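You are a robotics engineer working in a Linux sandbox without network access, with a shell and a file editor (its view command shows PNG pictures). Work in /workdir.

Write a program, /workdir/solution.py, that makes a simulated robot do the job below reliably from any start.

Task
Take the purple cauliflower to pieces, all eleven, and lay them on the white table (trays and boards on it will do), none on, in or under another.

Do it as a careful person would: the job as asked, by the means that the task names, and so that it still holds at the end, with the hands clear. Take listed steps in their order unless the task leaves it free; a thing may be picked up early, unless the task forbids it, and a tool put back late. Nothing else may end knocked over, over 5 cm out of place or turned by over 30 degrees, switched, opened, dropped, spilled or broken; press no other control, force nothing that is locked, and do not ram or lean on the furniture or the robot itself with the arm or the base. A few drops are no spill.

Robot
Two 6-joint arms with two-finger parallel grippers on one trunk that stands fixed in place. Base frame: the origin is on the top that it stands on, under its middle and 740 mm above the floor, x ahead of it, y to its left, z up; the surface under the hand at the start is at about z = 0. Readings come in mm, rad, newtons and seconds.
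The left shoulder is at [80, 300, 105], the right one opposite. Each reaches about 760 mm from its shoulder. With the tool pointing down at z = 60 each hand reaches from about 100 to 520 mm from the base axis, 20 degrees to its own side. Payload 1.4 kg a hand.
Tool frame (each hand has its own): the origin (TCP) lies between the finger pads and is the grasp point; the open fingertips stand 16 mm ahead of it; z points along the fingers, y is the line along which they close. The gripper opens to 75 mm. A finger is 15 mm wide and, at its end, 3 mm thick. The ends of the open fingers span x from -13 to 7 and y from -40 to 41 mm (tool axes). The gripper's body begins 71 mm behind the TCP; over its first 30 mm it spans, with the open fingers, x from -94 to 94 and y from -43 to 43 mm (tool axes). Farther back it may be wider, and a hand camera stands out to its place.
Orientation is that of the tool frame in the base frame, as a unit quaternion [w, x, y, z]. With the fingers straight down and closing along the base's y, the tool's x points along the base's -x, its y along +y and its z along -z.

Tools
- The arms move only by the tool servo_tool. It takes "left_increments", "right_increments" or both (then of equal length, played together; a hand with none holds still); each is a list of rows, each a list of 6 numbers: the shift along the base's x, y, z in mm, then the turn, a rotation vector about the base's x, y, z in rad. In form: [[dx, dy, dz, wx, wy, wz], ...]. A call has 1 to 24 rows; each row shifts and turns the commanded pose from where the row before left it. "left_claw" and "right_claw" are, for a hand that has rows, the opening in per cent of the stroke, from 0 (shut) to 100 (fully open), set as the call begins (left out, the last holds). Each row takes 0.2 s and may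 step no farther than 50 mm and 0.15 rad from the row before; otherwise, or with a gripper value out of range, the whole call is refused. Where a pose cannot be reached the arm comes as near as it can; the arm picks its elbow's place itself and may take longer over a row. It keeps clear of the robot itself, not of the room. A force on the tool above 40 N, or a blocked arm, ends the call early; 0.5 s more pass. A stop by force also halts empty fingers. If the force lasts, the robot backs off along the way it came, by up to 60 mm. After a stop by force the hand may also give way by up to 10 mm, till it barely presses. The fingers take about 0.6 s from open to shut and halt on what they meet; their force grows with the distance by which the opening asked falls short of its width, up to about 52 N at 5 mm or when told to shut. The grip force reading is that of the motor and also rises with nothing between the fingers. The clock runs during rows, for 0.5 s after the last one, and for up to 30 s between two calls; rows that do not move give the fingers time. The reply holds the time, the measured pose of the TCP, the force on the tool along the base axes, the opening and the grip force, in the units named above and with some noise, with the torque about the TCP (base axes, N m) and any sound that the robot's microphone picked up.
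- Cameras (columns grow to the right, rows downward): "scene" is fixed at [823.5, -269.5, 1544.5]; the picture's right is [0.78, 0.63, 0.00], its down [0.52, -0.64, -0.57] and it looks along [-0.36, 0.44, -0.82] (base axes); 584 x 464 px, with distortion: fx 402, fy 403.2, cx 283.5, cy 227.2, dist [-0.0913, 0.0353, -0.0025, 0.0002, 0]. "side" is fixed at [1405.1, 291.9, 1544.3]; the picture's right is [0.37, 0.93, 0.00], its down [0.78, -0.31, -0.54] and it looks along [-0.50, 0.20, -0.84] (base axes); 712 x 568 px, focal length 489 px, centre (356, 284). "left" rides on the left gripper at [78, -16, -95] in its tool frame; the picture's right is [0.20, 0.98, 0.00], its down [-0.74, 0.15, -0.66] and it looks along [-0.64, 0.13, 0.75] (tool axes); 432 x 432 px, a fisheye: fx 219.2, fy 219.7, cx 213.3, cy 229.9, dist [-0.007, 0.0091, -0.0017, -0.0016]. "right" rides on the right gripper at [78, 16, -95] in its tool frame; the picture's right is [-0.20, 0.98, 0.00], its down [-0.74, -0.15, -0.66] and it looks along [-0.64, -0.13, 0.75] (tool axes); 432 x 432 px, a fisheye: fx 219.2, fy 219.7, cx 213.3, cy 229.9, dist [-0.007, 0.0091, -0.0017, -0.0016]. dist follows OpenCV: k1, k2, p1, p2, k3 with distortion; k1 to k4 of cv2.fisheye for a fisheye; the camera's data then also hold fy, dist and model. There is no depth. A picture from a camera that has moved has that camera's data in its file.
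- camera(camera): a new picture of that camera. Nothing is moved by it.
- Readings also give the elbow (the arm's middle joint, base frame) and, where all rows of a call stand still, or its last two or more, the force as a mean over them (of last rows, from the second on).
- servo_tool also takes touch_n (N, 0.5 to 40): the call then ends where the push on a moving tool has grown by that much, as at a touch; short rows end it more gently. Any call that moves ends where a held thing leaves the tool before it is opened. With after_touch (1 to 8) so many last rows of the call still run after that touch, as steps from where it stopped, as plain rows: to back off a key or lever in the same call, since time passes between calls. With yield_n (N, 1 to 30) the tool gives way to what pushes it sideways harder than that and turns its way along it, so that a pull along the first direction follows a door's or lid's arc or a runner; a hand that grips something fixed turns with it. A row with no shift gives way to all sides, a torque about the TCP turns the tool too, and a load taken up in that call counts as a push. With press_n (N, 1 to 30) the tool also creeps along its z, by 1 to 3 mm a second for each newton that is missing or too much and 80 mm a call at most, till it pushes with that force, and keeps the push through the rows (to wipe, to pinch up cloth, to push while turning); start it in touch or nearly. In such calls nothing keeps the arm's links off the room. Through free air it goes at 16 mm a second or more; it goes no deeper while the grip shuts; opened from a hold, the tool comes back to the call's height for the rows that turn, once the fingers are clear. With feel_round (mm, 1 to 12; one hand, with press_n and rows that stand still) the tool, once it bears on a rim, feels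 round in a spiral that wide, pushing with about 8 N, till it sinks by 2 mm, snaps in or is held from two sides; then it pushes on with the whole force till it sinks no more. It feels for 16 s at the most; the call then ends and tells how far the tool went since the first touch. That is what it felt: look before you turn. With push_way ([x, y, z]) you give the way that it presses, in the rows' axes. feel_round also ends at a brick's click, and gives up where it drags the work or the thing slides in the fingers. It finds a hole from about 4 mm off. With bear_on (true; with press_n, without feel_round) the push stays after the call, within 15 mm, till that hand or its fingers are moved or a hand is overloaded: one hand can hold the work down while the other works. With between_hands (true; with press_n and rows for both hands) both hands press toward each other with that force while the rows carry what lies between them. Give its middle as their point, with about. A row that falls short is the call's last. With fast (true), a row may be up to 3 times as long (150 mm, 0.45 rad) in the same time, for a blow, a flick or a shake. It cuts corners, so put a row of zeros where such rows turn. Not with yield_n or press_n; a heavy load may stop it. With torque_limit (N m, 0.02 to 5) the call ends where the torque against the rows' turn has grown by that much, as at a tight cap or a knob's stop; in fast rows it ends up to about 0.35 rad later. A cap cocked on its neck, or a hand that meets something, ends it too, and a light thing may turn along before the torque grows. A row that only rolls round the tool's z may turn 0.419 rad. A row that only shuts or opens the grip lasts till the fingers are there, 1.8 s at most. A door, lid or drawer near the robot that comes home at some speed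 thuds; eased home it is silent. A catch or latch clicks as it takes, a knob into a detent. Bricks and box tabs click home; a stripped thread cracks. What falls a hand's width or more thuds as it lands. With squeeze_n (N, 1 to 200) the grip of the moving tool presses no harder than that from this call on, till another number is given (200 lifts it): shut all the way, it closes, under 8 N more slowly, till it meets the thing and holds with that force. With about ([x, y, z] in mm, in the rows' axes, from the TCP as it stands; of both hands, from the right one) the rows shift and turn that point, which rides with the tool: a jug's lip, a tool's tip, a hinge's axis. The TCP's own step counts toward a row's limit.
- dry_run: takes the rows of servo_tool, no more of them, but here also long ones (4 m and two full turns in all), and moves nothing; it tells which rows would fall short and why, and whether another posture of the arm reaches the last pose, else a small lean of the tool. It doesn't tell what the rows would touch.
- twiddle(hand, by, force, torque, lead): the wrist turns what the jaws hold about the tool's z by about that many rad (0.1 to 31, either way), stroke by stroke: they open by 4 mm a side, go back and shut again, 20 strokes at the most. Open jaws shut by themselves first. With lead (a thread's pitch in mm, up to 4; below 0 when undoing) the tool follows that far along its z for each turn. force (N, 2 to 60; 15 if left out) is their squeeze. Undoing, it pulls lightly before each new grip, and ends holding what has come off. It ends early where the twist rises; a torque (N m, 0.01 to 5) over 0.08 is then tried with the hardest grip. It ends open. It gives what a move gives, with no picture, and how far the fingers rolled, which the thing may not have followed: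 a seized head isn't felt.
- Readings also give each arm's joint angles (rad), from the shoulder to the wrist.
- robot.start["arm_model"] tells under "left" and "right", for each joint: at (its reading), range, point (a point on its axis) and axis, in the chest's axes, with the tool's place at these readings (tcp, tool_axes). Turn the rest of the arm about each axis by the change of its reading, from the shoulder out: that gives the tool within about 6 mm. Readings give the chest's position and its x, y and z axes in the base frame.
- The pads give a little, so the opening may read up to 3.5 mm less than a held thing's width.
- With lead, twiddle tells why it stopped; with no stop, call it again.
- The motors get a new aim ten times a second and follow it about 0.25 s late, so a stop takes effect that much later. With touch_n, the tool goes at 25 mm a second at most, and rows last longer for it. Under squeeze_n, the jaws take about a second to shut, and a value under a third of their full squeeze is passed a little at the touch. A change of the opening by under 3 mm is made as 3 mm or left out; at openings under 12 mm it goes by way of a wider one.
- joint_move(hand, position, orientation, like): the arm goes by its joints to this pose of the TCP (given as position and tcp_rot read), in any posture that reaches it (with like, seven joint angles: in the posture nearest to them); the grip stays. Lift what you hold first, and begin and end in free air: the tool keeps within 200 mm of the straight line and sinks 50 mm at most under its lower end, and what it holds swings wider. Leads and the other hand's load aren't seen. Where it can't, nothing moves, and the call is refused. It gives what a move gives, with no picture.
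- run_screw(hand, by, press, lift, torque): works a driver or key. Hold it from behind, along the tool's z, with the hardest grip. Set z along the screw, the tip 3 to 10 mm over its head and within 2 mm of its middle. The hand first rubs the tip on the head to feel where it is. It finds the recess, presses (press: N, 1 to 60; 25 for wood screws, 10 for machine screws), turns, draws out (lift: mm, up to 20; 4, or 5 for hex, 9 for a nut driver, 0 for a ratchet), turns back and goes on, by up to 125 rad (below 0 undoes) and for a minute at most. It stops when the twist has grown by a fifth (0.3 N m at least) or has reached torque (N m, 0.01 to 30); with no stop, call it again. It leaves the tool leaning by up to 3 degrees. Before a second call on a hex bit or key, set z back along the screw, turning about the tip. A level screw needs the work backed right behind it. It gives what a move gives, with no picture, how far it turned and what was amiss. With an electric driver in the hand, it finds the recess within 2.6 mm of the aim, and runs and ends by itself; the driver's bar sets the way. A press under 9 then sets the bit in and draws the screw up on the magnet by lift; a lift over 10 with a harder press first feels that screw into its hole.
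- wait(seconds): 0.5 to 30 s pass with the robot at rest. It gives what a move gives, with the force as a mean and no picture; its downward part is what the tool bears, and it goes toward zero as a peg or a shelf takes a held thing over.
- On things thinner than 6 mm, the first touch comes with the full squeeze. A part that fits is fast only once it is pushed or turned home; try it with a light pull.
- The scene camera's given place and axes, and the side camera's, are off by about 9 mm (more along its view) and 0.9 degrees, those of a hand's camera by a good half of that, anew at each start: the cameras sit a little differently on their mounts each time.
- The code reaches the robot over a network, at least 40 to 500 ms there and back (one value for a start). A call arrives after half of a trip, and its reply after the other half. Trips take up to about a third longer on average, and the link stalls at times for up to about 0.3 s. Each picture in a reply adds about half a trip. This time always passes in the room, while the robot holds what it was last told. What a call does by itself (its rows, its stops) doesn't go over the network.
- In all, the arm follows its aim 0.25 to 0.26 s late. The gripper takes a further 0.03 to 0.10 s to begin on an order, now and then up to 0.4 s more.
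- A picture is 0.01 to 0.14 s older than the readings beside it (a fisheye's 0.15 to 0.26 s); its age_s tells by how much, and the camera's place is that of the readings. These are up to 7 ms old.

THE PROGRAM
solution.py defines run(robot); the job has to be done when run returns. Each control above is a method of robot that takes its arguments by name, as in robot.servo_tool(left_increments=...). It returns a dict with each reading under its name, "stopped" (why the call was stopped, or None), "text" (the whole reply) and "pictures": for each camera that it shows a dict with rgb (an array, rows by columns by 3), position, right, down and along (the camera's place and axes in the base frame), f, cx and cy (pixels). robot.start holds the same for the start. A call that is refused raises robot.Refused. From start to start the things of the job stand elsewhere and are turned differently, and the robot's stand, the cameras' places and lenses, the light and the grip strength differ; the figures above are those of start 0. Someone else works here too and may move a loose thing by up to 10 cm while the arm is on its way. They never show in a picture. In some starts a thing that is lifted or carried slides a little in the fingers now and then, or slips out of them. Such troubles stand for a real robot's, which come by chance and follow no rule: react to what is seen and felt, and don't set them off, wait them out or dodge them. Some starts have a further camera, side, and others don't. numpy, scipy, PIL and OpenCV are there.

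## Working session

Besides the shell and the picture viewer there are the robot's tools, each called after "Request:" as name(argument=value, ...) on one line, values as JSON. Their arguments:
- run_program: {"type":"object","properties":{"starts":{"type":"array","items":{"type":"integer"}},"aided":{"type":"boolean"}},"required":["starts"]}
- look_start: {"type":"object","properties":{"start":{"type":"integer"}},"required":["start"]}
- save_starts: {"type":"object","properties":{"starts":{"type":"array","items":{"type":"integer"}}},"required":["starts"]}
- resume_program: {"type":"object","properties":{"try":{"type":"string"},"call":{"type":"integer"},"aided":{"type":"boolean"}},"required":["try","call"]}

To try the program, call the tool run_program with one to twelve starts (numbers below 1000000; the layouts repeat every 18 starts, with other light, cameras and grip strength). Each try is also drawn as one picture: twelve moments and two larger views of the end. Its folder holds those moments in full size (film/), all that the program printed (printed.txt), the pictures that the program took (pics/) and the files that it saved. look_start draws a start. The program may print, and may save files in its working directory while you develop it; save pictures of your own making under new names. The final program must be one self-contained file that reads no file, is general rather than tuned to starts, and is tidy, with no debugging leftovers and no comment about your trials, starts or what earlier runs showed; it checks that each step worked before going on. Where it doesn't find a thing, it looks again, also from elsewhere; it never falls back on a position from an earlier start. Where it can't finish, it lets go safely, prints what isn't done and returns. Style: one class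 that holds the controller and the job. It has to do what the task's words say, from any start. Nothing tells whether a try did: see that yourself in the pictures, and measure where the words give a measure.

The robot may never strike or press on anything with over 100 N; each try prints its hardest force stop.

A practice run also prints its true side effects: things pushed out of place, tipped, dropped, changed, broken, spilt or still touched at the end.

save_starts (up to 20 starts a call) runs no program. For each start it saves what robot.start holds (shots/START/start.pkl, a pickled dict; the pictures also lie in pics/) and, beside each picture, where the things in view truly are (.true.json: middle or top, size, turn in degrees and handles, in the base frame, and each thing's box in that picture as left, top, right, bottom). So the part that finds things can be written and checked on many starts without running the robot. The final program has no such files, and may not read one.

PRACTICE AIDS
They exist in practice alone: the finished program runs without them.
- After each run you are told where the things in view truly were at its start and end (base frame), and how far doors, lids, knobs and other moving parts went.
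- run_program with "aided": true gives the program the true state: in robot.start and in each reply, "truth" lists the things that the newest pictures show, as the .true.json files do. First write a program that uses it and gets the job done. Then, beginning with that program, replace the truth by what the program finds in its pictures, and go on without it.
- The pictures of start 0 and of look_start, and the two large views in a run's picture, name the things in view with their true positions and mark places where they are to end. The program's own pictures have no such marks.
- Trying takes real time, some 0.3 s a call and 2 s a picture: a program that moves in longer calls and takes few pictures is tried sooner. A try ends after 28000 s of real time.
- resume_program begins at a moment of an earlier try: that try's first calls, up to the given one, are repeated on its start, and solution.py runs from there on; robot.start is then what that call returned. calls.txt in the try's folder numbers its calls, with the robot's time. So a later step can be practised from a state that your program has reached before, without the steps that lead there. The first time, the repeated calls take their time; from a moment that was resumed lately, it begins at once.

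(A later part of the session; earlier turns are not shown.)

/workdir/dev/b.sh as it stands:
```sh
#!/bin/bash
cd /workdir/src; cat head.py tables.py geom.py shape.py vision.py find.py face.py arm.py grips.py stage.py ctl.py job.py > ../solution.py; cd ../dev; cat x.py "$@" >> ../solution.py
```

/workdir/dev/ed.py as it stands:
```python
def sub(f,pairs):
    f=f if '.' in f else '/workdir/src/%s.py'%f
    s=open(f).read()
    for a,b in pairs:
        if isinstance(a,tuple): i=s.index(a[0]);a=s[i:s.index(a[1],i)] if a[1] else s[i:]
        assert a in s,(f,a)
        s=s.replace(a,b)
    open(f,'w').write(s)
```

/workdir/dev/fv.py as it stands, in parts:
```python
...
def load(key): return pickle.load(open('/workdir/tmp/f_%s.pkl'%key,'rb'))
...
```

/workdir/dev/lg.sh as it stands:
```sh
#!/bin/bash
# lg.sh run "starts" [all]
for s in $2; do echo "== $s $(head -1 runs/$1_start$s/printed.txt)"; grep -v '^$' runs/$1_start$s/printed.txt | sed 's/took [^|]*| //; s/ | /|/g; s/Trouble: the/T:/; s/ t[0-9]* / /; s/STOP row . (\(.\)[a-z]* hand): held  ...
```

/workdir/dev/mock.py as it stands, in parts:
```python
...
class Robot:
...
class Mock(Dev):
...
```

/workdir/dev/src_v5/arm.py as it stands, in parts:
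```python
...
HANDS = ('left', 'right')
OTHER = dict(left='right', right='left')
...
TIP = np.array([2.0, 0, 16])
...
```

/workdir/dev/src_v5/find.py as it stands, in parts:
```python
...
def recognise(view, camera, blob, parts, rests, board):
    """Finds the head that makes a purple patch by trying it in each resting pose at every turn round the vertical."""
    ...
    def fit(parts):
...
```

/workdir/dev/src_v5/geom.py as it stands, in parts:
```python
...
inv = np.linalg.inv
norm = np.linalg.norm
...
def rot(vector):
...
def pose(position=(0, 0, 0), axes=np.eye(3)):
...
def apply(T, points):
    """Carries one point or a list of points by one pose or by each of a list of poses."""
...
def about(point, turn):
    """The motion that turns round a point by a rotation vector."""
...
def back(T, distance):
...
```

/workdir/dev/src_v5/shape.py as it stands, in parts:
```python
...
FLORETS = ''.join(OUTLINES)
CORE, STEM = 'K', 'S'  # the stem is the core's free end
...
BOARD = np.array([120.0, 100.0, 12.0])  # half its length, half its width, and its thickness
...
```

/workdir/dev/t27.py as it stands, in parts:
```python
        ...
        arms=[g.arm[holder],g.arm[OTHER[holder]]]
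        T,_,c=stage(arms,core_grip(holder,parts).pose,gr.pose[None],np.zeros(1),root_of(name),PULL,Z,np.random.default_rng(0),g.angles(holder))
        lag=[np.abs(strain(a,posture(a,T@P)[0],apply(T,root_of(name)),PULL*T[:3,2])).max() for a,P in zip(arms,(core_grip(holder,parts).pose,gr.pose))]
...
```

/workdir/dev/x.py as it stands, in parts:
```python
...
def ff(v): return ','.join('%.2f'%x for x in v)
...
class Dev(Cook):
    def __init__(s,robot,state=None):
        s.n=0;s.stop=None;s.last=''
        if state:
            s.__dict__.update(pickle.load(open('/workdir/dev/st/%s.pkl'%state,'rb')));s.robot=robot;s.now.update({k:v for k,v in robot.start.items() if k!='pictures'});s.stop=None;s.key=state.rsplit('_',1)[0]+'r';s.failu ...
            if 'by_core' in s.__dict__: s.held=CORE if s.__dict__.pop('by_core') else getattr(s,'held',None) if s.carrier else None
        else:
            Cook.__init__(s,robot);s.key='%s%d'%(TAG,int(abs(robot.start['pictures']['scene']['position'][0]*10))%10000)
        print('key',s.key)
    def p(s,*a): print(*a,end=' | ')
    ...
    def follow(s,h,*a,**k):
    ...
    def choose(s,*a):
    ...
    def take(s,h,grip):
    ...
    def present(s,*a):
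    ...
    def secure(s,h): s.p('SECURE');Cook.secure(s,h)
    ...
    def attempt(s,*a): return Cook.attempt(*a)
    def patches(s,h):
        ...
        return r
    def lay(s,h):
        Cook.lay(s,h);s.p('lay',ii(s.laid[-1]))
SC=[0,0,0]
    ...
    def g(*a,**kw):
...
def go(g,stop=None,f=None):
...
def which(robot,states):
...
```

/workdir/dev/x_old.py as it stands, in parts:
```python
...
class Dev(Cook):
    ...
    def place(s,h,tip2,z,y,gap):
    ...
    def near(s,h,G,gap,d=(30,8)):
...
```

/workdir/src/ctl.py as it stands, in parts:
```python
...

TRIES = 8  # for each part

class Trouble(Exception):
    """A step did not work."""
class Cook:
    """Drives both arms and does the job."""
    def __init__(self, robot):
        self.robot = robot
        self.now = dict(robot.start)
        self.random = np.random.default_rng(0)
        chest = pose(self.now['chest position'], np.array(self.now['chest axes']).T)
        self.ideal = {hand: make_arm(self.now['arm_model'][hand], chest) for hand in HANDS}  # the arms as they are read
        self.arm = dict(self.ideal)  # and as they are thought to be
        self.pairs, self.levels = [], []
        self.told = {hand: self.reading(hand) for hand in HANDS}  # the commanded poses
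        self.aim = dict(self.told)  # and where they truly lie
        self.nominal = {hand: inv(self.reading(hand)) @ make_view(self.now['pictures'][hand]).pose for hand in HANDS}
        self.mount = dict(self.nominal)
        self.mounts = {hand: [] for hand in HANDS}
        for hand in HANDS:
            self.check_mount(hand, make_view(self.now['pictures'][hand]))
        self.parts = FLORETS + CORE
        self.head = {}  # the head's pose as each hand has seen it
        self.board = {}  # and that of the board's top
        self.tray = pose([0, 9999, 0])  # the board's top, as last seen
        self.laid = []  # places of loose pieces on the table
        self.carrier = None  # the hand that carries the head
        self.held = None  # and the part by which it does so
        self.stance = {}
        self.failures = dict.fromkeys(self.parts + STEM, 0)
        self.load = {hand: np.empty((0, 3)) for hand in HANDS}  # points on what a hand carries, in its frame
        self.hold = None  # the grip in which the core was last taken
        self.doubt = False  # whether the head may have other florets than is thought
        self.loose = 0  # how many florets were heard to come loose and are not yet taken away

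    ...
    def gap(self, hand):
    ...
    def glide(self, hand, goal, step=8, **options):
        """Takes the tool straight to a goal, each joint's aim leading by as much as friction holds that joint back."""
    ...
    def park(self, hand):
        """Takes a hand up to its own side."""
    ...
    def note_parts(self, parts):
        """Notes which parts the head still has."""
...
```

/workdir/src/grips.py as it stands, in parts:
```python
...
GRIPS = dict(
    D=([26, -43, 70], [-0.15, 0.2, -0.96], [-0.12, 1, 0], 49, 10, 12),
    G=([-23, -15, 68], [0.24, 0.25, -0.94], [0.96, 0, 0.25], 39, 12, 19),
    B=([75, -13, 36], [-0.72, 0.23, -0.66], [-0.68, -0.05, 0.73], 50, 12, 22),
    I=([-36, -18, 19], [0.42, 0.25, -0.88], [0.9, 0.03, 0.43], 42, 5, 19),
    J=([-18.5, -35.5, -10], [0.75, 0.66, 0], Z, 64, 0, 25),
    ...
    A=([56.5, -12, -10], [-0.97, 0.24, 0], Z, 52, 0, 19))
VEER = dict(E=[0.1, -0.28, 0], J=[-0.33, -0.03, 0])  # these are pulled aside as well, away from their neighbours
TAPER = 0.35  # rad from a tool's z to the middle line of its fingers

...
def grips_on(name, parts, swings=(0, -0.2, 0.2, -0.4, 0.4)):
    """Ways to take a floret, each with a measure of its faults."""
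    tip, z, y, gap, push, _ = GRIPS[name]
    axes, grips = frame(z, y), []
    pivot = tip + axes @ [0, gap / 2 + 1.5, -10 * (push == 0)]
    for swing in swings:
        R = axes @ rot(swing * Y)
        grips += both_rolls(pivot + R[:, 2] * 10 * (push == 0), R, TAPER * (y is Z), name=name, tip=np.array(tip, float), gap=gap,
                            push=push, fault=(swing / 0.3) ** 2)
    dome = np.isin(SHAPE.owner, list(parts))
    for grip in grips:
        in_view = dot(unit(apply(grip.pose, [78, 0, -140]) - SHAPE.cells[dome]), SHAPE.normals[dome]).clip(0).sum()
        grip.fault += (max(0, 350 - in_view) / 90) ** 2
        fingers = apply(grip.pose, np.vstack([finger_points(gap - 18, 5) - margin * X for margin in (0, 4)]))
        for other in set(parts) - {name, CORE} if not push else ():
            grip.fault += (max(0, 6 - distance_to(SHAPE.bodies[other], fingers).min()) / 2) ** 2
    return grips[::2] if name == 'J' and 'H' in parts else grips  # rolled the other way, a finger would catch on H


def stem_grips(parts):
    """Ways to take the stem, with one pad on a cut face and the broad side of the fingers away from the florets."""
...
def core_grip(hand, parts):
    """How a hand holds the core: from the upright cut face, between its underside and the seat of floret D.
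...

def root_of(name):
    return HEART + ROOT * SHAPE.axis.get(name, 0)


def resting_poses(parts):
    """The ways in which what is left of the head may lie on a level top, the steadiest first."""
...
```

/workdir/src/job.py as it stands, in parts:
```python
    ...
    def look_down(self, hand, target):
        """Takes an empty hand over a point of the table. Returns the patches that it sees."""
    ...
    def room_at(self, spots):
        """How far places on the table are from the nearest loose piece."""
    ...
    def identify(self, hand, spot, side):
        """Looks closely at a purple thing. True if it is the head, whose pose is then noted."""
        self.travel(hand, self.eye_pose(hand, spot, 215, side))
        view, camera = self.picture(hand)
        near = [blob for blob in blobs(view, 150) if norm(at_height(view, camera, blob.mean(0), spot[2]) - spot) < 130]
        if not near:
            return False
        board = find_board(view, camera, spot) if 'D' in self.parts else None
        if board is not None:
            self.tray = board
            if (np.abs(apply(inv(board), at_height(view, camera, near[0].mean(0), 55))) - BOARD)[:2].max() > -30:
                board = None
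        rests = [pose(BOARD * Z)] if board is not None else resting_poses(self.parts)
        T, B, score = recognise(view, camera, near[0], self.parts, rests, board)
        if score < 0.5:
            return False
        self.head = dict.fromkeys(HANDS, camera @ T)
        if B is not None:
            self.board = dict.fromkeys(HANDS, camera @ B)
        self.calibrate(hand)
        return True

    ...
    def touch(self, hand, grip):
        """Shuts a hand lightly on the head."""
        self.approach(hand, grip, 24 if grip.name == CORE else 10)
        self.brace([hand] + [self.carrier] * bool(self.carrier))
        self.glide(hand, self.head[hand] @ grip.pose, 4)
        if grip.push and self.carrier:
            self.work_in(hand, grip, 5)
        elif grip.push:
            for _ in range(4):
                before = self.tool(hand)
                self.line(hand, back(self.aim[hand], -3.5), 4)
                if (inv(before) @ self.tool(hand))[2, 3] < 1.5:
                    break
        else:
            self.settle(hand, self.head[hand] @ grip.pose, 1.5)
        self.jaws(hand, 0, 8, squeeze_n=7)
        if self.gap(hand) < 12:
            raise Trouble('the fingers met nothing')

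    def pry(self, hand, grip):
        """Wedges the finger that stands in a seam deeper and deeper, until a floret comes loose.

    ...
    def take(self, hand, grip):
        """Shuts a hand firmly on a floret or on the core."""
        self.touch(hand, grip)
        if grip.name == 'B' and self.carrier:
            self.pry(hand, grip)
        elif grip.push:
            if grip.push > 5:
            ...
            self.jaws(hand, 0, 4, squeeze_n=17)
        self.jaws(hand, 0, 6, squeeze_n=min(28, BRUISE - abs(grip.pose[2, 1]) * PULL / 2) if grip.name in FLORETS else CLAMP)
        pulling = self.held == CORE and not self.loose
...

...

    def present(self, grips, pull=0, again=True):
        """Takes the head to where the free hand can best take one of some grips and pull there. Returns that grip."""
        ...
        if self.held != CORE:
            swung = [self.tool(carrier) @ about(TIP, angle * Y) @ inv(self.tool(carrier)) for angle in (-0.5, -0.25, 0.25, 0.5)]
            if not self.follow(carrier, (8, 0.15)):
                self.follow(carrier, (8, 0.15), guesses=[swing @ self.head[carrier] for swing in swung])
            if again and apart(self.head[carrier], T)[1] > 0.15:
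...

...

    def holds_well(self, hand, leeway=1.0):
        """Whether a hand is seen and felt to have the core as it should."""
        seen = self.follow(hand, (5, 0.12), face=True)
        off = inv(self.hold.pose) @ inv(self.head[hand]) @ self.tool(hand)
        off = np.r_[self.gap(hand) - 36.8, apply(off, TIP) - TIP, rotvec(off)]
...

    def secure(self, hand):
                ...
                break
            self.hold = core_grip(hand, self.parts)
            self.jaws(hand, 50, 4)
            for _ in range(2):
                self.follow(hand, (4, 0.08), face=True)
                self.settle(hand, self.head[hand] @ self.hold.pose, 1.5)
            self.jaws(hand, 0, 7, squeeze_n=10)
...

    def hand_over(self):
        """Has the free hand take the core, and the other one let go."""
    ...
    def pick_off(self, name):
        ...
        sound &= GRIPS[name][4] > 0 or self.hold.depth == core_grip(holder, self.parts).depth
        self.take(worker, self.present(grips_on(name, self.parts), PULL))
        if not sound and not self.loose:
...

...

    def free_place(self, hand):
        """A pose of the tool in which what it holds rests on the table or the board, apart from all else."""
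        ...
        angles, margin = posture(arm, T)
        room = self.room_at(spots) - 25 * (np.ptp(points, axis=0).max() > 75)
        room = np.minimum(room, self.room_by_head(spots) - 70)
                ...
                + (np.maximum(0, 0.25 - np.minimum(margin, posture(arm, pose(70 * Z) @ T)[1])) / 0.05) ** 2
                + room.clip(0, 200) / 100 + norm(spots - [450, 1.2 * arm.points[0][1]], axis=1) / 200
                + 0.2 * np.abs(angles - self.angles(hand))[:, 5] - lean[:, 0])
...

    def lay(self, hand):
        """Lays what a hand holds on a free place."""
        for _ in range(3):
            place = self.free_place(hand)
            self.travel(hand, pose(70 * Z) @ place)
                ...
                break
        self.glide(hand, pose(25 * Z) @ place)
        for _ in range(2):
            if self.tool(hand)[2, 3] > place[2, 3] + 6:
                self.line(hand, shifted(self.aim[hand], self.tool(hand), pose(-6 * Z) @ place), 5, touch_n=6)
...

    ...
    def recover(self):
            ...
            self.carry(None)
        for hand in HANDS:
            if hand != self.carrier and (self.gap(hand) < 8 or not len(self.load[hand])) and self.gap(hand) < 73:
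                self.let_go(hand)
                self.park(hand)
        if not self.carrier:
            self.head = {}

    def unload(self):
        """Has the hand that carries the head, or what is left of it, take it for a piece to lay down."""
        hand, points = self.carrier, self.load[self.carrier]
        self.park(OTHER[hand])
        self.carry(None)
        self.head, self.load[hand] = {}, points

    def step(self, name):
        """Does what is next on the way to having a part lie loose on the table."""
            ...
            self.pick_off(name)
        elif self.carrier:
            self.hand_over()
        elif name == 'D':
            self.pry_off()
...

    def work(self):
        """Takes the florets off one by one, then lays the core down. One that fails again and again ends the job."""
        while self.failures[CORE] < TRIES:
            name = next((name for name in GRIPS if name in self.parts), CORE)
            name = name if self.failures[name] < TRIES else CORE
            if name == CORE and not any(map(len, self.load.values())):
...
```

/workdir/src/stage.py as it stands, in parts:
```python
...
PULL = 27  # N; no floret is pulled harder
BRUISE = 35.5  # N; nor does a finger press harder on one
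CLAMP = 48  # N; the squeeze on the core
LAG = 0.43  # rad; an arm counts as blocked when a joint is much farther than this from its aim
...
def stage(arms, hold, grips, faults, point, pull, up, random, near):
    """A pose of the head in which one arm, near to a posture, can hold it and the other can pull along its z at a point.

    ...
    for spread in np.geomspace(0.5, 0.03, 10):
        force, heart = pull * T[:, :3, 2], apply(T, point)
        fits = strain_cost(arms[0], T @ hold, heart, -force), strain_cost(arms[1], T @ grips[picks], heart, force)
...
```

View /workdir/tmp/v.png

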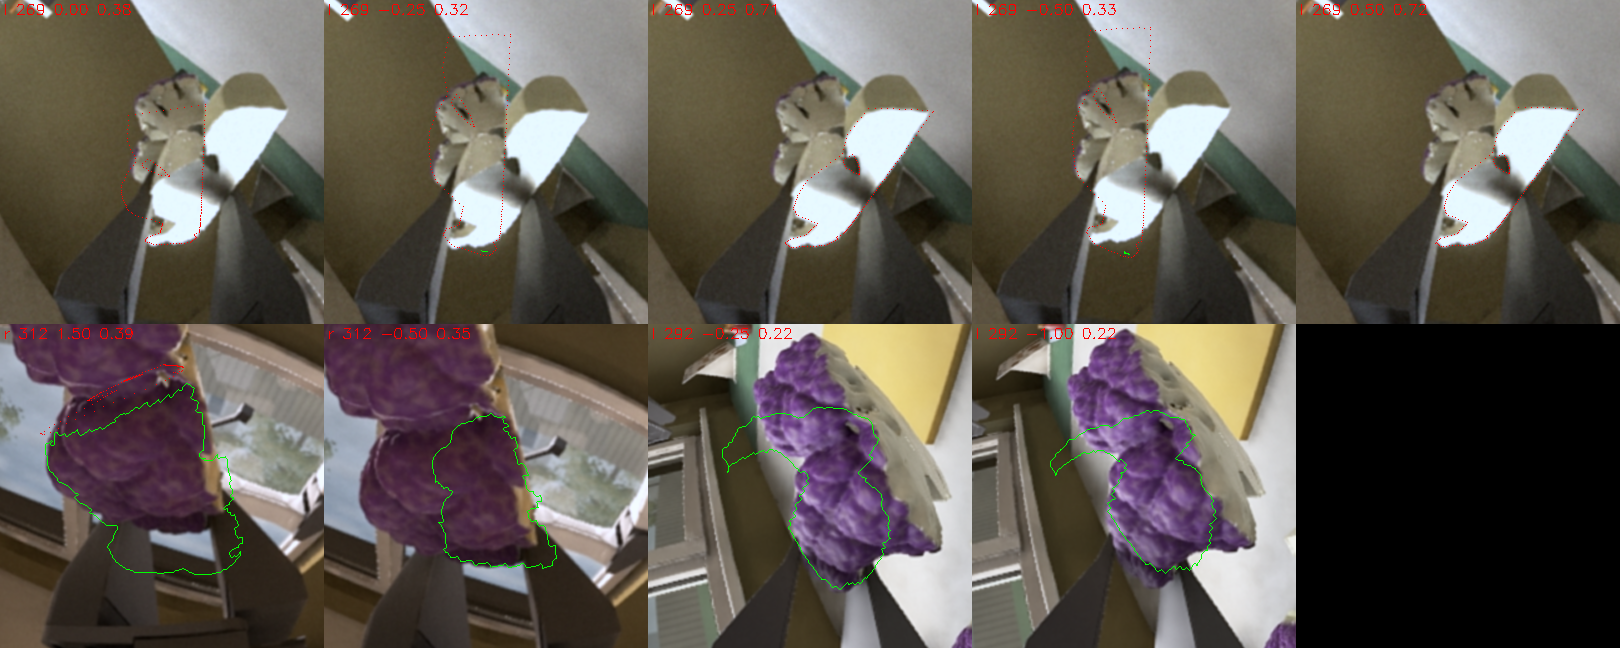

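```bash
cd /workdir && cat dev/mock.py | head -40; cat > dev/t51.py <<'E'
exec(open('dev/mock.py').read().split("if __name__")[0])
r=Robot(0);g=Mock(r)
for parts in sys.argv[1].split(','):
  g.parts=parts;name=next(n for n in GRIPS if n in parts)
  sets=dict(next=grips_on(name,parts),stem=stem_grips(parts))
  if 'lying_grips' in globals(): sets=dict(all=lying_grips(name,parts))
  for rest in resting_poses(parts)[:7]:
    out={k:[] for k in sets}
    for yaw in np.radians(np.arange(0,360,45)):
        H=pose([340,0,0],rot(yaw*Z))@rest
        for k,gs in sets.items():
            c,h,gr=Cook.choose(g,H,gs);out[k].append('%d%s'%(min(c,99),gr.name*(k=='all')))
    print(parts,'up',ff(rest[2,:3]),'h%d'%rest[2,3],' '.join('%s[%s]'%(k,' '.join(v)) for k,v in out.items()))
E
time python3 dev/t51.py ACEFHJK,ACEFK,ACFK,AK
```

```text
import sys,json,os
os.environ['OMP_NUM_THREADS']='1';os.environ['OPENBLAS_NUM_THREADS']='1'
for _f in 'head tables geom shape vision find face arm grips stage ctl+job'.split(): exec(compile(''.join(open('/workdir/src/%s.py'%_g).read() for _g in _f.split('+')),_f,'exec'))
exec(open('/workdir/dev/x.py').read());TAG='m'
def Mtruth(t):
    c=[x for x in t if x['name']=='purple cauliflower'][0];return pose(c['centre'],rot(np.radians(c['yaw'])*Z))@pose([0,19.5,-19.5])
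class Robot:
    class Refused(Exception): pass
    def __init__(r,n):
        r.start=pickle.load(open('/workdir/shots/%d/start.pkl'%n,'rb'));r.M=None
        for f in ('scene','side','left','right'):
            try: r.M=Mtruth(json.load(open('/workdir/shots/%d/pics/000_%s.true.json'%(n,f)))['things']);break
            except Exception: pass
        r.t=0;r.worst=0
    def servo_tool(r,**a):
        g=r.g;out=dict(stopped=None,text='')
        for h in HANDS:
            if h+'_increments' not in a: continue
            q=g.angles(h);T=r.T[h]
            for row in a[h+'_increments']:
                assert norm(row[:3])<=50 and norm(row[3:])<=.15
                T=pose(T[:3,3]+row[:3],rot(row[3:])@T[:3,:3]);q2=inverse(g.ideal[h],T,q,0)
                if q2 is None: r.miss+=1
                else: q=q2
            r.T[h]=T;P=forward(g.ideal[h],q)[0];x=Rotation.from_matrix(P[:3,:3]).as_quat();j=np.zeros(7);j[JOINTS]=q
            out.update({h+'_position':P[:3,3],h+'_tcp_rot':[x[3],*x[:3]],h+'_joint angles':j})
            if h+'_claw' in a: out[h+'_finger_gap']=a[h+'_claw']*.75 or 36
            n=len(a[h+'_increments'])
        r.t+=.2*n+.7;out['time']=r.t
        if r.miss: print('MISS%d'%r.miss,end=' ');r.miss=0
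        return out
class Mock(Dev):
    def __init__(s,robot):
        Cook.__init__(s,robot);s.n=0;s.key='m';robot.g=s;robot.T=dict(s.aim);robot.miss=0;s.stop=None
    def keep(s,*a): pass
    def shot(s,*a): pass
    def follow(s,*a,**k): return True
    def patches(s,h): return []
    def look_down(s,h,t):
        s.travel(h,s.eye_pose(h,np.array([*t,0.]),330));return [(apply(s.robot.M,[20,-37,35]),5000)]
ACEFHJK up 0.00,0.00,1.00 h0 next[99 99 99 99 99 99 99 99] stem[13 6 15 7 8 7 15 7]
ACEFHJK up 0.00,-1.00,-0.00 h0 next[99 85 11 11 10 10 10 39] stem[12 7 14 7 8 7 14 6]
ACEFHJK up -0.02,0.89,-0.45 h85 next[99 99 99 99 99 99 99 99] stem[6 5 7 6 6 7 5 6]
ACEFHJK up 0.23,-0.48,-0.85 h34 next[99 99 99 99 99 99 99 99] stem[7 6 8 6 20 99 12 99]
ACEFHJK up -0.47,0.75,-0.46 h90 next[99 99 24 99 99 99 99 99] stem[6 5 5 5 5 5 5 5]
ACEFHJK up 0.58,-0.07,-0.81 h48 next[99 99 99 99 99 99 99 99] stem[99 10 27 18 9 68 16 41]
ACEFHJK up 0.37,0.54,-0.76 h75 next[99 99 99 99 99 99 99 99] stem[7 7 7 10 39 7 23 6]
ACEFK up 0.00,0.00,1.00 h0 next[0 0 0 0 0 94 99 0] stem[11 6 13 7 9 7 17 7]
ACEFK up 0.00,-1.00,-0.00 h0 next[0 0 18 99 12 12 0 0] stem[11 7 16 7 9 6 12 6]
ACEFK up 0.06,-0.67,-0.74 h28 next[99 99 99 99 99 99 99 99] stem[6 6 7 6 19 7 7 7]
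ACEFK up -0.71,0.16,-0.68 h81 next[99 99 99 99 99 99 99 99] stem[6 5 5 5 5 5 5 5]
ACEFK up -0.47,0.75,-0.46 h90 next[99 99 99 99 99 99 99 99] stem[6 5 5 5 5 5 5 5]
ACEFK up -0.33,-0.23,-0.92 h63 next[99 99 99 99 99 99 99 99] stem[7 6 5 6 5 5 5 5]
ACEFK up 0.71,0.61,-0.35 h49 next[99 99 99 99 99 99 99 99] stem[99 99 99 99 99 99 99 99]
ACFK up 0.00,0.00,1.00 h0 next[99 99 99 99 99 99 99 99] stem[11 6 13 7 9 7 17 7]
ACFK up 0.00,-1.00,-0.00 h0 next[0 0 0 3 3 3 0 0] stem[11 7 16 7 9 7 13 6]
ACFK up 0.13,-0.16,-0.98 h36 next[99 99 99 99 99 99 99 99] stem[29 6 18 6 11 52 15 42]
ACFK up 0.06,-0.67,-0.74 h28 next[0 0 99 6 3 0 0 0] stem[6 6 7 6 19 7 7 7]
ACFK up -0.37,0.58,-0.73 h82 next[99 99 99 99 99 99 99 99] stem[6 5 5 5 5 5 5 5]
ACFK up 0.03,-0.80,0.60 h1 next[0 0 0 0 3 5 23 0] stem[16 16 16 16 33 27 27 27]
ACFK up -0.71,0.16,-0.68 h81 next[99 99 99 99 99 99 99 99] stem[6 5 5 5 5 5 5 5]
AK up 0.00,0.00,1.00 h0 next[99 99 99 99 99 99 99 99] stem[11 6 13 7 9 7 17 7]
AK up 0.00,-1.00,-0.00 h0 next[85 54 8 35 99 18 10 34] stem[11 7 16 7 9 6 13 6]
AK up 0.09,0.68,-0.73 h37 next[99 99 99 99 99 99 99 99] stem[6 7 7 7 25 7 7 6]
AK up 0.02,0.18,-0.98 h37 next[99 99 99 99 99 99 99 99] stem[7 48 15 66 8 6 8 6]
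AK up 0.15,0.96,-0.25 h36 next[99 99 99 99 99 99 99 99] stem[9 6 14 6 7 76 10 76]
AK up -0.05,-0.37,-0.93 h36 next[99 99 99 99 99 99 99 99] stem[7 5 7 6 9 10 10 12]
AK up 0.03,-0.80,0.60 h1 next[11 11 13 11 99 99 22 99] stem[16 16 16 16 33 27 27 27]
real	0m13.636s
user	0m13.014s
sys	0m0.108s
```

```bash
cd /workdir && cat > tmp/e49.py <<'E'
import sys;sys.path.insert(0,'/workdir/dev')
from ed import sub
sub('grips',[("VEER = dict(E=[0.1, -0.28, 0], J=[-0.33, -0.03, 0])  # these are pulled aside as well, away from their neighbours\n",
"VEER = dict(E=[0.15, -0.5, 0], J=[-0.33, -0.03, 0])  # pulled aside too: E in line with the core's hold, J away from H\n"),
("""    return grips[::2] if name == 'J' and 'H' in parts else grips  # rolled the other way, a finger would catch on H
""","""    return {'J': grips[::2], 'H': grips[1::2]}.get(name, grips) if 'H' in parts else grips  # or a finger catches on the next one
"""),
("def root_of(name):","""def next_part(parts):
    return next((name for name in GRIPS if name in parts), CORE)


def root_of(name):""")])
sub('stage',[("can pull along its z at a point.","can pull at a point (both in its frame)."),
("force, heart = pull * T[:, :3, 2], apply(T, point)","force, heart = T[:, :3, :3] @ pull, apply(T, point)"),
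("CLAMP = 48 ","CLAMP = 50 ")])
sub('ctl',[("TRIES = 8 ","TRIES = 12 "),
("        self.doubt = False  #","        self.fumbles = 0  # how often in a row the core was reached for in vain\n        self.doubt = False  #")])
sub('job',[("def present(self, grips, pull=0, again=True):","def present(self, grips, pull=0 * Z, again=True):"),
("self.present(grips_on(name, self.parts), PULL))","self.present(grips_on(name, self.parts), PULL * (Z + VEER.get(name, 0))))"),
("squeeze_n=min(28, BRUISE","squeeze_n=min(31, BRUISE"),
("""            raise Trouble('the fingers met nothing')
""","""            raise Trouble('the fingers met nothing')
        if grip.name in FLORETS and not grip.push and self.gap(hand) > grip.gap - 20 + self.failures[grip.name]:
            raise Trouble('the fingers caught on something else')
"""),
("""        seen = self.follow(hand, (5, 0.12), face=True)
""","""        seen = self.follow(hand, (5, 0.12), face=True) or self.follow(hand, (5, 0.12), face=True, guesses=self.swung(hand, 0.3 * X, 0.3 * Y))
"""),
("""    def holds_well(self""","""    def swung(self, hand, *turns):
        \"\"\"The poses that the head has if it has turned either way in a hand's fingers.\"\"\"
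        tool = self.tool(hand)
        return [tool @ about(TIP, way * turn) @ inv(tool) @ self.head[hand] for turn in turns for way in (-1, 1)]

    def holds_well(self"""),
("""            swung = [self.tool(carrier) @ about(TIP, angle * Y) @ inv(self.tool(carrier)) for angle in (-0.5, -0.25, 0.25, 0.5)]
""",""),
("guesses=[swing @ self.head[carrier] for swing in swung])","guesses=self.swung(carrier, 0.25 * Y, 0.5 * Y, 0.8 * Y))"),
("""        self.hold = core_grip(hand, self.parts)
        self.take(hand, self.present([self.hold]))
        if not self.holds_well(hand):
            self.secure(hand)
""","""        self.hold, self.fumbles = core_grip(hand, self.parts), self.fumbles + 1
        self.take(hand, self.present([self.hold]))
        if not self.holds_well(hand):
            self.secure(hand)
        self.fumbles = 0
"""),
("""        elif self.carrier:
            self.hand_over()
""","""        elif self.carrier and self.fumbles > 2:
            self.set_down()
        elif self.carrier:
            self.hand_over()
"""),
("""    def step(self, name):""","""    def set_down(self):
        \"\"\"Lays a head that does not hang in the hand as is thought on the middle of the table, to take it anew.\"\"\"
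        hand, self.fumbles = self.carrier, 0
        self.unload()
        self.lay(hand, whole=True)
        self.laid.pop()

    def step(self, name):"""),
("def free_place(self, hand):","def free_place(self, hand, whole):"),
("room = self.room_at(spots) - 25 * (np.ptp(points, axis=0).max() > 75)","room = self.room_at(spots) - 25 * (np.ptp(points, axis=0).max() > 75) - 20 * whole\n        wish, weight = ([340, 0], 4) if whole else ([450, 1.2 * arm.points[0][1]], 1)"),
("norm(spots - [450, 1.2 * arm.points[0][1]], axis=1) / 200","weight * norm(spots - wish, axis=1) / 200"),
("""    def lay(self, hand):
        \"\"\"Lays what a hand holds on a free place.\"\"\"""","""    def lay(self, hand, whole=False):
        \"\"\"Lays what a hand holds, a piece or the whole head, on a free place.\"\"\""""),
("place = self.free_place(hand)","place = self.free_place(hand, whole)"),
("            name = next((name for name in GRIPS if name in self.parts), CORE)\n            name = name if","            name = next_part(self.parts)\n            name = name if"),
("""        rests = [pose(BOARD * Z)] if board is not None else resting_poses(self.parts)
        T, B, score = recognise(view, camera, near[0], self.parts, rests, board)
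        if score < 0.5:
            return False
""","""        fits = {}
        for parts in [self.parts] + [self.parts.replace(next_part(self.parts), '')] * (self.loose > 0 and len(self.parts) > 2):
            rests = [pose(BOARD * Z)] if board is not None else resting_poses(parts)
            fits[parts] = recognise(view, camera, near[0], parts, rests, board)
        parts, (T, B, score) = max(fits.items(), key=lambda fit: fit[1][2])
        if score < 0.5:
            return False
        self.note_parts(parts)
"""),
("""        self.take(worker, self.present(grips_on(name""","""        self.jaws(holder, 0, 2, squeeze_n=CLAMP)
        self.take(worker, self.present(grips_on(name"""),
])
sub('/workdir/dev/x.py',[("s.__dict__.setdefault('loose',0);","s.__dict__.setdefault('loose',0);s.__dict__.setdefault('fumbles',0);"),
("    def lay(s,h):\n        Cook.lay(s,h);","    def set_down(s): s.p('SETDOWN');Cook.set_down(s)\n    def lay(s,h,**k):\n        Cook.lay(s,h,**k);")])
E
python3 tmp/e49.py && cat > dev/f4.py <<'E'
TAG='j'
def jaws(s,h,gap,rows=4,**o):
    f=s.now[h+'_gripper_force'],s.gap(h);r=Cook.jaws(s,h,gap,rows,**o)
    if rows==2: s.p('CL %.0f/%.1f>%.0f/%.1f'%(*f,s.now[h+'_gripper_force'],s.gap(h)))
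    return r
Dev.jaws=jaws
def run(robot):
    VERB[0]=1;g=Dev(robot,which(robot,['d824_233','d1969_289','d4473_271']));n=len(g.parts)
    go(g,lambda s:sum(s.failures.values())>9 or (len(s.parts)<n and s.held==CORE and (s.holds_well(s.carrier) or 1)))
E
bash dev/b.sh f4.py; sed -i 's/root_of(name),PULL,Z/root_of(name),PULL*(Z+VEER.get(name,0)),Z/' dev/t27.py; python3 dev/t27.py EHJ left,right 0,-0.2,0.2
```

```text
E left: [-0.36,0.68 s1 f0.0 c5.5 lag0.48 z196] [-0.25,0.58 s1 f0.4 c4.8 lag0.47 z187] [-0.45,0.75 s1 f0.8 c5.8 lag0.47 z172] 
E right: [-0.36,0.68 s1 f0.0 c4.9 lag0.29 z143] [-0.25,0.58 s1 f0.4 c4.8 lag0.38 z181] [-0.45,0.75 s1 f0.8 c5.2 lag0.31 z141] 
H left: [0.17,0.99 s1 f0.0 c9.2 lag0.49 z176] [0.36,0.93 s1 f1.1 c8.9 lag0.49 z170] [-0.03,1.00 s1 f4.1 c9.5 lag0.49 z252] 
H right: [0.17,0.99 s1 f0.0 c10.9 lag0.44 z402] [0.36,0.93 s1 f1.1 c15.1 lag0.47 z290] [-0.03,1.00 s1 f4.1 c9.4 lag0.42 z329] 
J left: [0.93,0.36 s-1 f6.4 c12.9 lag0.40 z533] [0.99,0.17 s-1 f7.8 c14.8 lag0.45 z532] [0.84,0.54 s-1 f9.3 c11.2 lag0.41 z429] 
J right: [0.93,0.36 s-1 f6.4 c10.1 lag0.43 z143] [0.99,0.17 s-1 f7.8 c9.6 lag0.44 z138] [0.84,0.54 s-1 f9.3 c11.2 lag0.42 z171] 
```

Request:
resume_program(try="147_start80", call=289, aided=true)

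```text
start 80: the program ran to its end; ended at 1002 s after 149 calls; force stops 0; side effects: cf core is still touched; picture: runs/148_start80/film.png
truly, at the start (base frame, mm): white table top [345.0, -131.0, 0.0], turned 90.0 degrees; purple cauliflower middle [199.0, -155.0, 31.0], turned 91.0 degrees; purple floret middle [198.0, -93.0, 30.0], turned 91.0 degrees; purple floret middle [199.0, -104.0, 55.0], turned 91.0 degrees; purple floret middle [222.0, -104.0, 33.0], turned 91.0 degrees; purple floret middle [199.0, -130.0, 71.0], turned 91.0 degrees; purple floret middle [223.0, -126.0, 56.0], turned 91.0 degrees; purple floret middle [238.0, -129.0, 32.0], turned 91.0 degrees; purple floret middle [207.0, -157.0, 67.0], turned 91.0 degrees; purple floret middle [233.0, -155.0, 38.0], turned 91.0 degrees; purple floret middle [203.0, -174.0, 55.0], turned 91.0 degrees; purple floret middle [222.0, -174.0, 35.0], turned 91.0 degrees; yellow parts board middle [217.0, -134.0, 6.0], turned -89.0 degrees; crank knob middle [305.0, -350.0, -222.0], turned 90.0 degrees; green hopper middle [395.0, -240.0, -220.0], turned -90.0 degrees; crank nut middle [400.0, -365.0, -234.0], turned 90.0 degrees
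truly, at the end (base frame, mm): white table top [345.0, -131.0, 0.0], turned 90.0 degrees; purple cauliflower middle [267.0, 66.0, 139.0], turned -3.0 degrees; purple floret middle [322.0, 65.0, 109.0], turned -3.0 degrees; purple floret middle [503.0, 123.0, 15.0], turned -74.0 degrees; purple floret middle [304.0, 44.0, 104.0], turned -3.0 degrees; purple floret middle [469.0, 272.0, 13.0], turned -98.0 degrees; purple floret middle [458.0, -257.0, 16.0], turned -120.0 degrees; purple floret middle [328.0, 100.0, 13.0], turned 42.0 degrees; purple floret middle [346.0, 234.0, 20.0], turned -99.0 degrees; purple floret middle [280.0, 143.0, 13.0], turned 87.0 degrees; purple floret middle [403.0, 131.0, 21.0], turned 58.0 degrees; purple floret middle [567.0, 266.0, 20.0], turned 11.0 degrees; yellow parts board middle [217.0, -134.0, 6.0], turned -89.0 degrees; green hopper middle [395.0, -240.0, -220.0], turned -90.0 degrees; nut mill body middle [545.0, -125.0, -189.0], turned -90.0 degrees; crank nut middle [400.0, -365.0, -234.0], turned 90.0 degrees
```

```bash
cd /workdir; W=600 bash dev/lg.sh 148 "80" all
```

```text
== 80 key d1969r
key d1969r
@289 ACEK: l0.16!|l0.00!|st3 338,3,98 up0.5|Kr f0.0 s-1|r0.30!|T: head is not where it was
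@299 ACEK: l0.14!|l0.00!|st3 342,-1,96 up0.6|Kr f0.0 s-1|r0.43 54,-7,-3 6° |r0.23!|r0.14!|T: fingers met nothing
@317 ACEK: l0.17!|l0.00!|st3 328,2,96 up0.6|Kr f0.0 s-1|r0.28!|T: head is not where it was
@327 ACEK: SETDOWN|lay 363,-42|
@333 ACEK: new 359,-40|id l 359,-40,30 True 0.63 409,-3,-6 yaw178 up 0.05,-1.00,0.04|
@337 ACEK: Er f0.0 s1 c1|5,-45,42/34,-24,49 g33|g30|r0.68 0,2,1 2° |
@356 ACEK: st71 206,65,540 up-0.5|Kl f0.0 s1|l0.35!|T: head is not where it was
@367 ACEK: st37 209,77,548 up-0.5|Kl f0.0 s1|l0.64 -7,3,0 1° |16,-19,-4/16,-18,38 g39|g37|hold 0.48 2,-1,-4 1,1,-1° g37.2|
@389 ACEK: INSPECT|hold 0.49 2,0,-4 1,0,-1° g37.2|st1 330,2,90 up0.9|0.63|
@398 ACEK: hold 0.84 4,-3,-6 1,0,-2° g36.9|CL 46/36.9>46/36.6|st8 283,55,208 up0.9|Er f0.4 s1|7,-48,40/36,-25,47 g34|g30|SECURE|hold 0.59 1,-1,0 -1,0,0° g35.4|<pop>|+F23 (21:21) g29,35|new 512,44|lay 479,-257|
@437 ACK: hold 0.48 -1,1,2 -4,-1,-1° g35.1|
END @438 cpu38 ACK
```

```bash
cd /workdir && cat > tmp/e50.py <<'E'
import sys;sys.path.insert(0,'/workdir/dev')
from ed import sub
sub('job',[("""                break
        self.glide(hand, pose(25 * Z) @ place)
""","""                break
        self.put(hand, place)

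    def put(self, hand, place):
        \"\"\"Lowers a hand until what it holds touches down at about a pose, lets go and draws back.\"\"\"
        self.glide(hand, pose(25 * Z) @ place)
"""),
("""    def work(self):""","""    def survey(self):
        \"\"\"Looks over the table and tells if fewer florets are seen lying apart than there should be.\"\"\"
        spots = []
        for target in itertools.product((260, 480), (150, -150)):
            hand = HANDS[target[1] < 0]
            self.park(OTHER[hand])
            for spot, _ in self.look_down(hand, target):
                if all(norm(spot - other) > 40 for other in spots):
                    spots.append(spot)
        if len(spots) < len(FLORETS):
            print(f'Not sure: only {len(spots)} of the {len(FLORETS)} florets are seen lying apart on the table.')

    def work(self):"""),
(("""        for hand in HANDS:
            self.attempt(self.park, hand)
        if self.parts""",None),"""        for hand in HANDS:
            if len(self.load[hand]):
                print('Not done: no free place was reached for a piece.')
                height = apply(self.tool(hand), self.load[hand])[:, 2].min()
                self.attempt(self.put, hand, pose(-height * Z) @ self.tool(hand))
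        if self.parts == CORE:
            self.attempt(self.survey)
        else:
            print(f'Not done: {len(self.parts) - 1} florets are still on the core.')
        for hand in HANDS:
            self.attempt(self.park, hand)
""")])
sub('/workdir/dev/x.py',[("    def set_down(s)","    def survey(s): s.p('SURVEY');s.patches=lambda h:(lambda r:(s.p(len(r)),r)[1])(Cook.patches(s,h));Cook.survey(s)\n    def set_down(s)")])
E
python3 tmp/e50.py && cat > dev/f2.py <<'E'
TAG='d'
def jaws(s,h,gap,rows=4,**o):
    f=s.now[h+'_gripper_force'];r=Cook.jaws(s,h,gap,rows,**o)
    if rows==2 and 'ACEFK'==s.parts: s.p('CL%.0f>%.0f'%(f,s.now[h+'_gripper_force']))
    return r
Dev.jaws=jaws
def run(robot):
    VERB[0]=1;g=Dev(robot);go(g,lambda s:sum(s.failures.values())>13)
E
cat dev/t41.py 2>/dev/null | head -5; sed -n '40,60p' dev/mock.py; tail -30 src/job.py
```

```text
exec(open('dev/fv.py').read().split("if __name__=='__main__':\n    F=")[0])
import glob
for f in sorted(glob.glob('tmp/b137/f_*.pkl'))[:8]:
    R=pickle.load(open(f,'rb'))
    for h in HANDS:
        s.travel(h,s.eye_pose(h,np.array([*t,0.]),330));return [(apply(s.robot.M,[20,-37,35]),5000)]
    def identify(s,h,spot,side):
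        s.travel(h,s.eye_pose(h,spot,215,side));M=s.robot.M;s.head=dict.fromkeys(HANDS,M);s.p(ii(M[:3,3]),'yaw%d'%np.degrees(np.arctan2(M[1,0],M[0,0])))
        if 'D' in s.parts: s.tray=M@pose([20.6,-37.4,0]);s.board=dict.fromkeys(HANDS,s.tray)
        s.calibrate(h);return True
    def touch(s,h,grip):
        s.p(grip.name,h[0],'f%.1f s%d'%(grip.fault,grip.side),'' if s.carrier else 'cost%.1f'%s.chosen);Cook.touch(s,h,grip)
    def take(s,h,grip): Cook.take(s,h,grip)
    def holds_well(s,h,*a): return True
    def inspect(s): s.p("INSPECT");Cook.inspect(s)
    def exert(s,h,f,pt,tools=None):
        if tools is None: return Cook.exert(s,h,f,pt,tools)
        return Cook.exert(s,h,0*f,pt,tools)
    def work_in(s,h,grip,force,rock=0.,tilt=0.):
        Cook.work_in(s,h,grip,force,rock,tilt);s.loose+=tilt>.12
    def raise_up(s,h,name):
        if name!='D': return Cook.raise_up(s,h,name)
        pts=s.points_on(h,name);s.line(h,pose(45*Z)@s.aim[h]);s.note_parts(s.parts.replace('D',''));s.load[h]=pts;s.robot.M=s.head[h];return False
    def pull(s,h,name):
        s.brace(HANDS);s.exert(h,27*Z,root_of(name));return True
if __name__=='__main__':
        for target in itertools.product((260, 480), (150, -150)):
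            hand = HANDS[target[1] < 0]
            self.park(OTHER[hand])
            for spot, _ in self.look_down(hand, target):
                if all(norm(spot - other) > 40 for other in spots):
                    spots.append(spot)
        if len(spots) < len(FLORETS):
            print(f'Not sure: only {len(spots)} of the {len(FLORETS)} florets are seen lying apart on the table.')

    def work(self):
        """Takes the florets off one by one, then lays the core down. One that fails again and again ends the job."""
        while self.failures[CORE] < TRIES:
            name = next_part(self.parts)
            name = name if self.failures[name] < TRIES else CORE
            if name == CORE and not any(map(len, self.load.values())):
                break
            if not self.attempt(self.step, name):
                self.failures[name] += 1
                self.attempt(self.recover)
        for hand in HANDS:
            if len(self.load[hand]):
                print('Not done: no free place was reached for a piece.')
                height = apply(self.tool(hand), self.load[hand])[:, 2].min()
                self.attempt(self.put, hand, pose(-height * Z) @ self.tool(hand))
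        if self.parts == CORE:
            self.attempt(self.survey)
        else:
            print(f'Not done: {len(self.parts) - 1} florets are still on the core.')
        for hand in HANDS:
            self.attempt(self.park, hand)
```

```bash
cd /workdir && timeout 280 python3 dev/mock.py 0 2>&1 | grep -v '^$' | cut -c1-150 | tail -8; bash dev/b.sh f2.py && python3 -c "import solution"
```

```text
@375 t841 AK: INSPECT | st1 346,4,90 up0.9 | 
@378 t848 AK: st7 375,11,197 up0.8 | A l f0.0 s-1  | Trouble: the fingers caught on something else
@399 t898 AK: INSPECT | st1 346,7,91 up0.9 | 
@402 t905 AK: st8 361,-13,190 up0.7 | A l f0.0 s-1  | lay 159,-78 | 
@426 t959 K: INSPECT | st1 335,6,91 up0.9 | 
@431 t973 K: 
@432 t977 K: lay 436,-90 | SURVEY | Not sure: only 1 of the 10 florets are seen lying apart on the table.
end K t1020 cpu37
```

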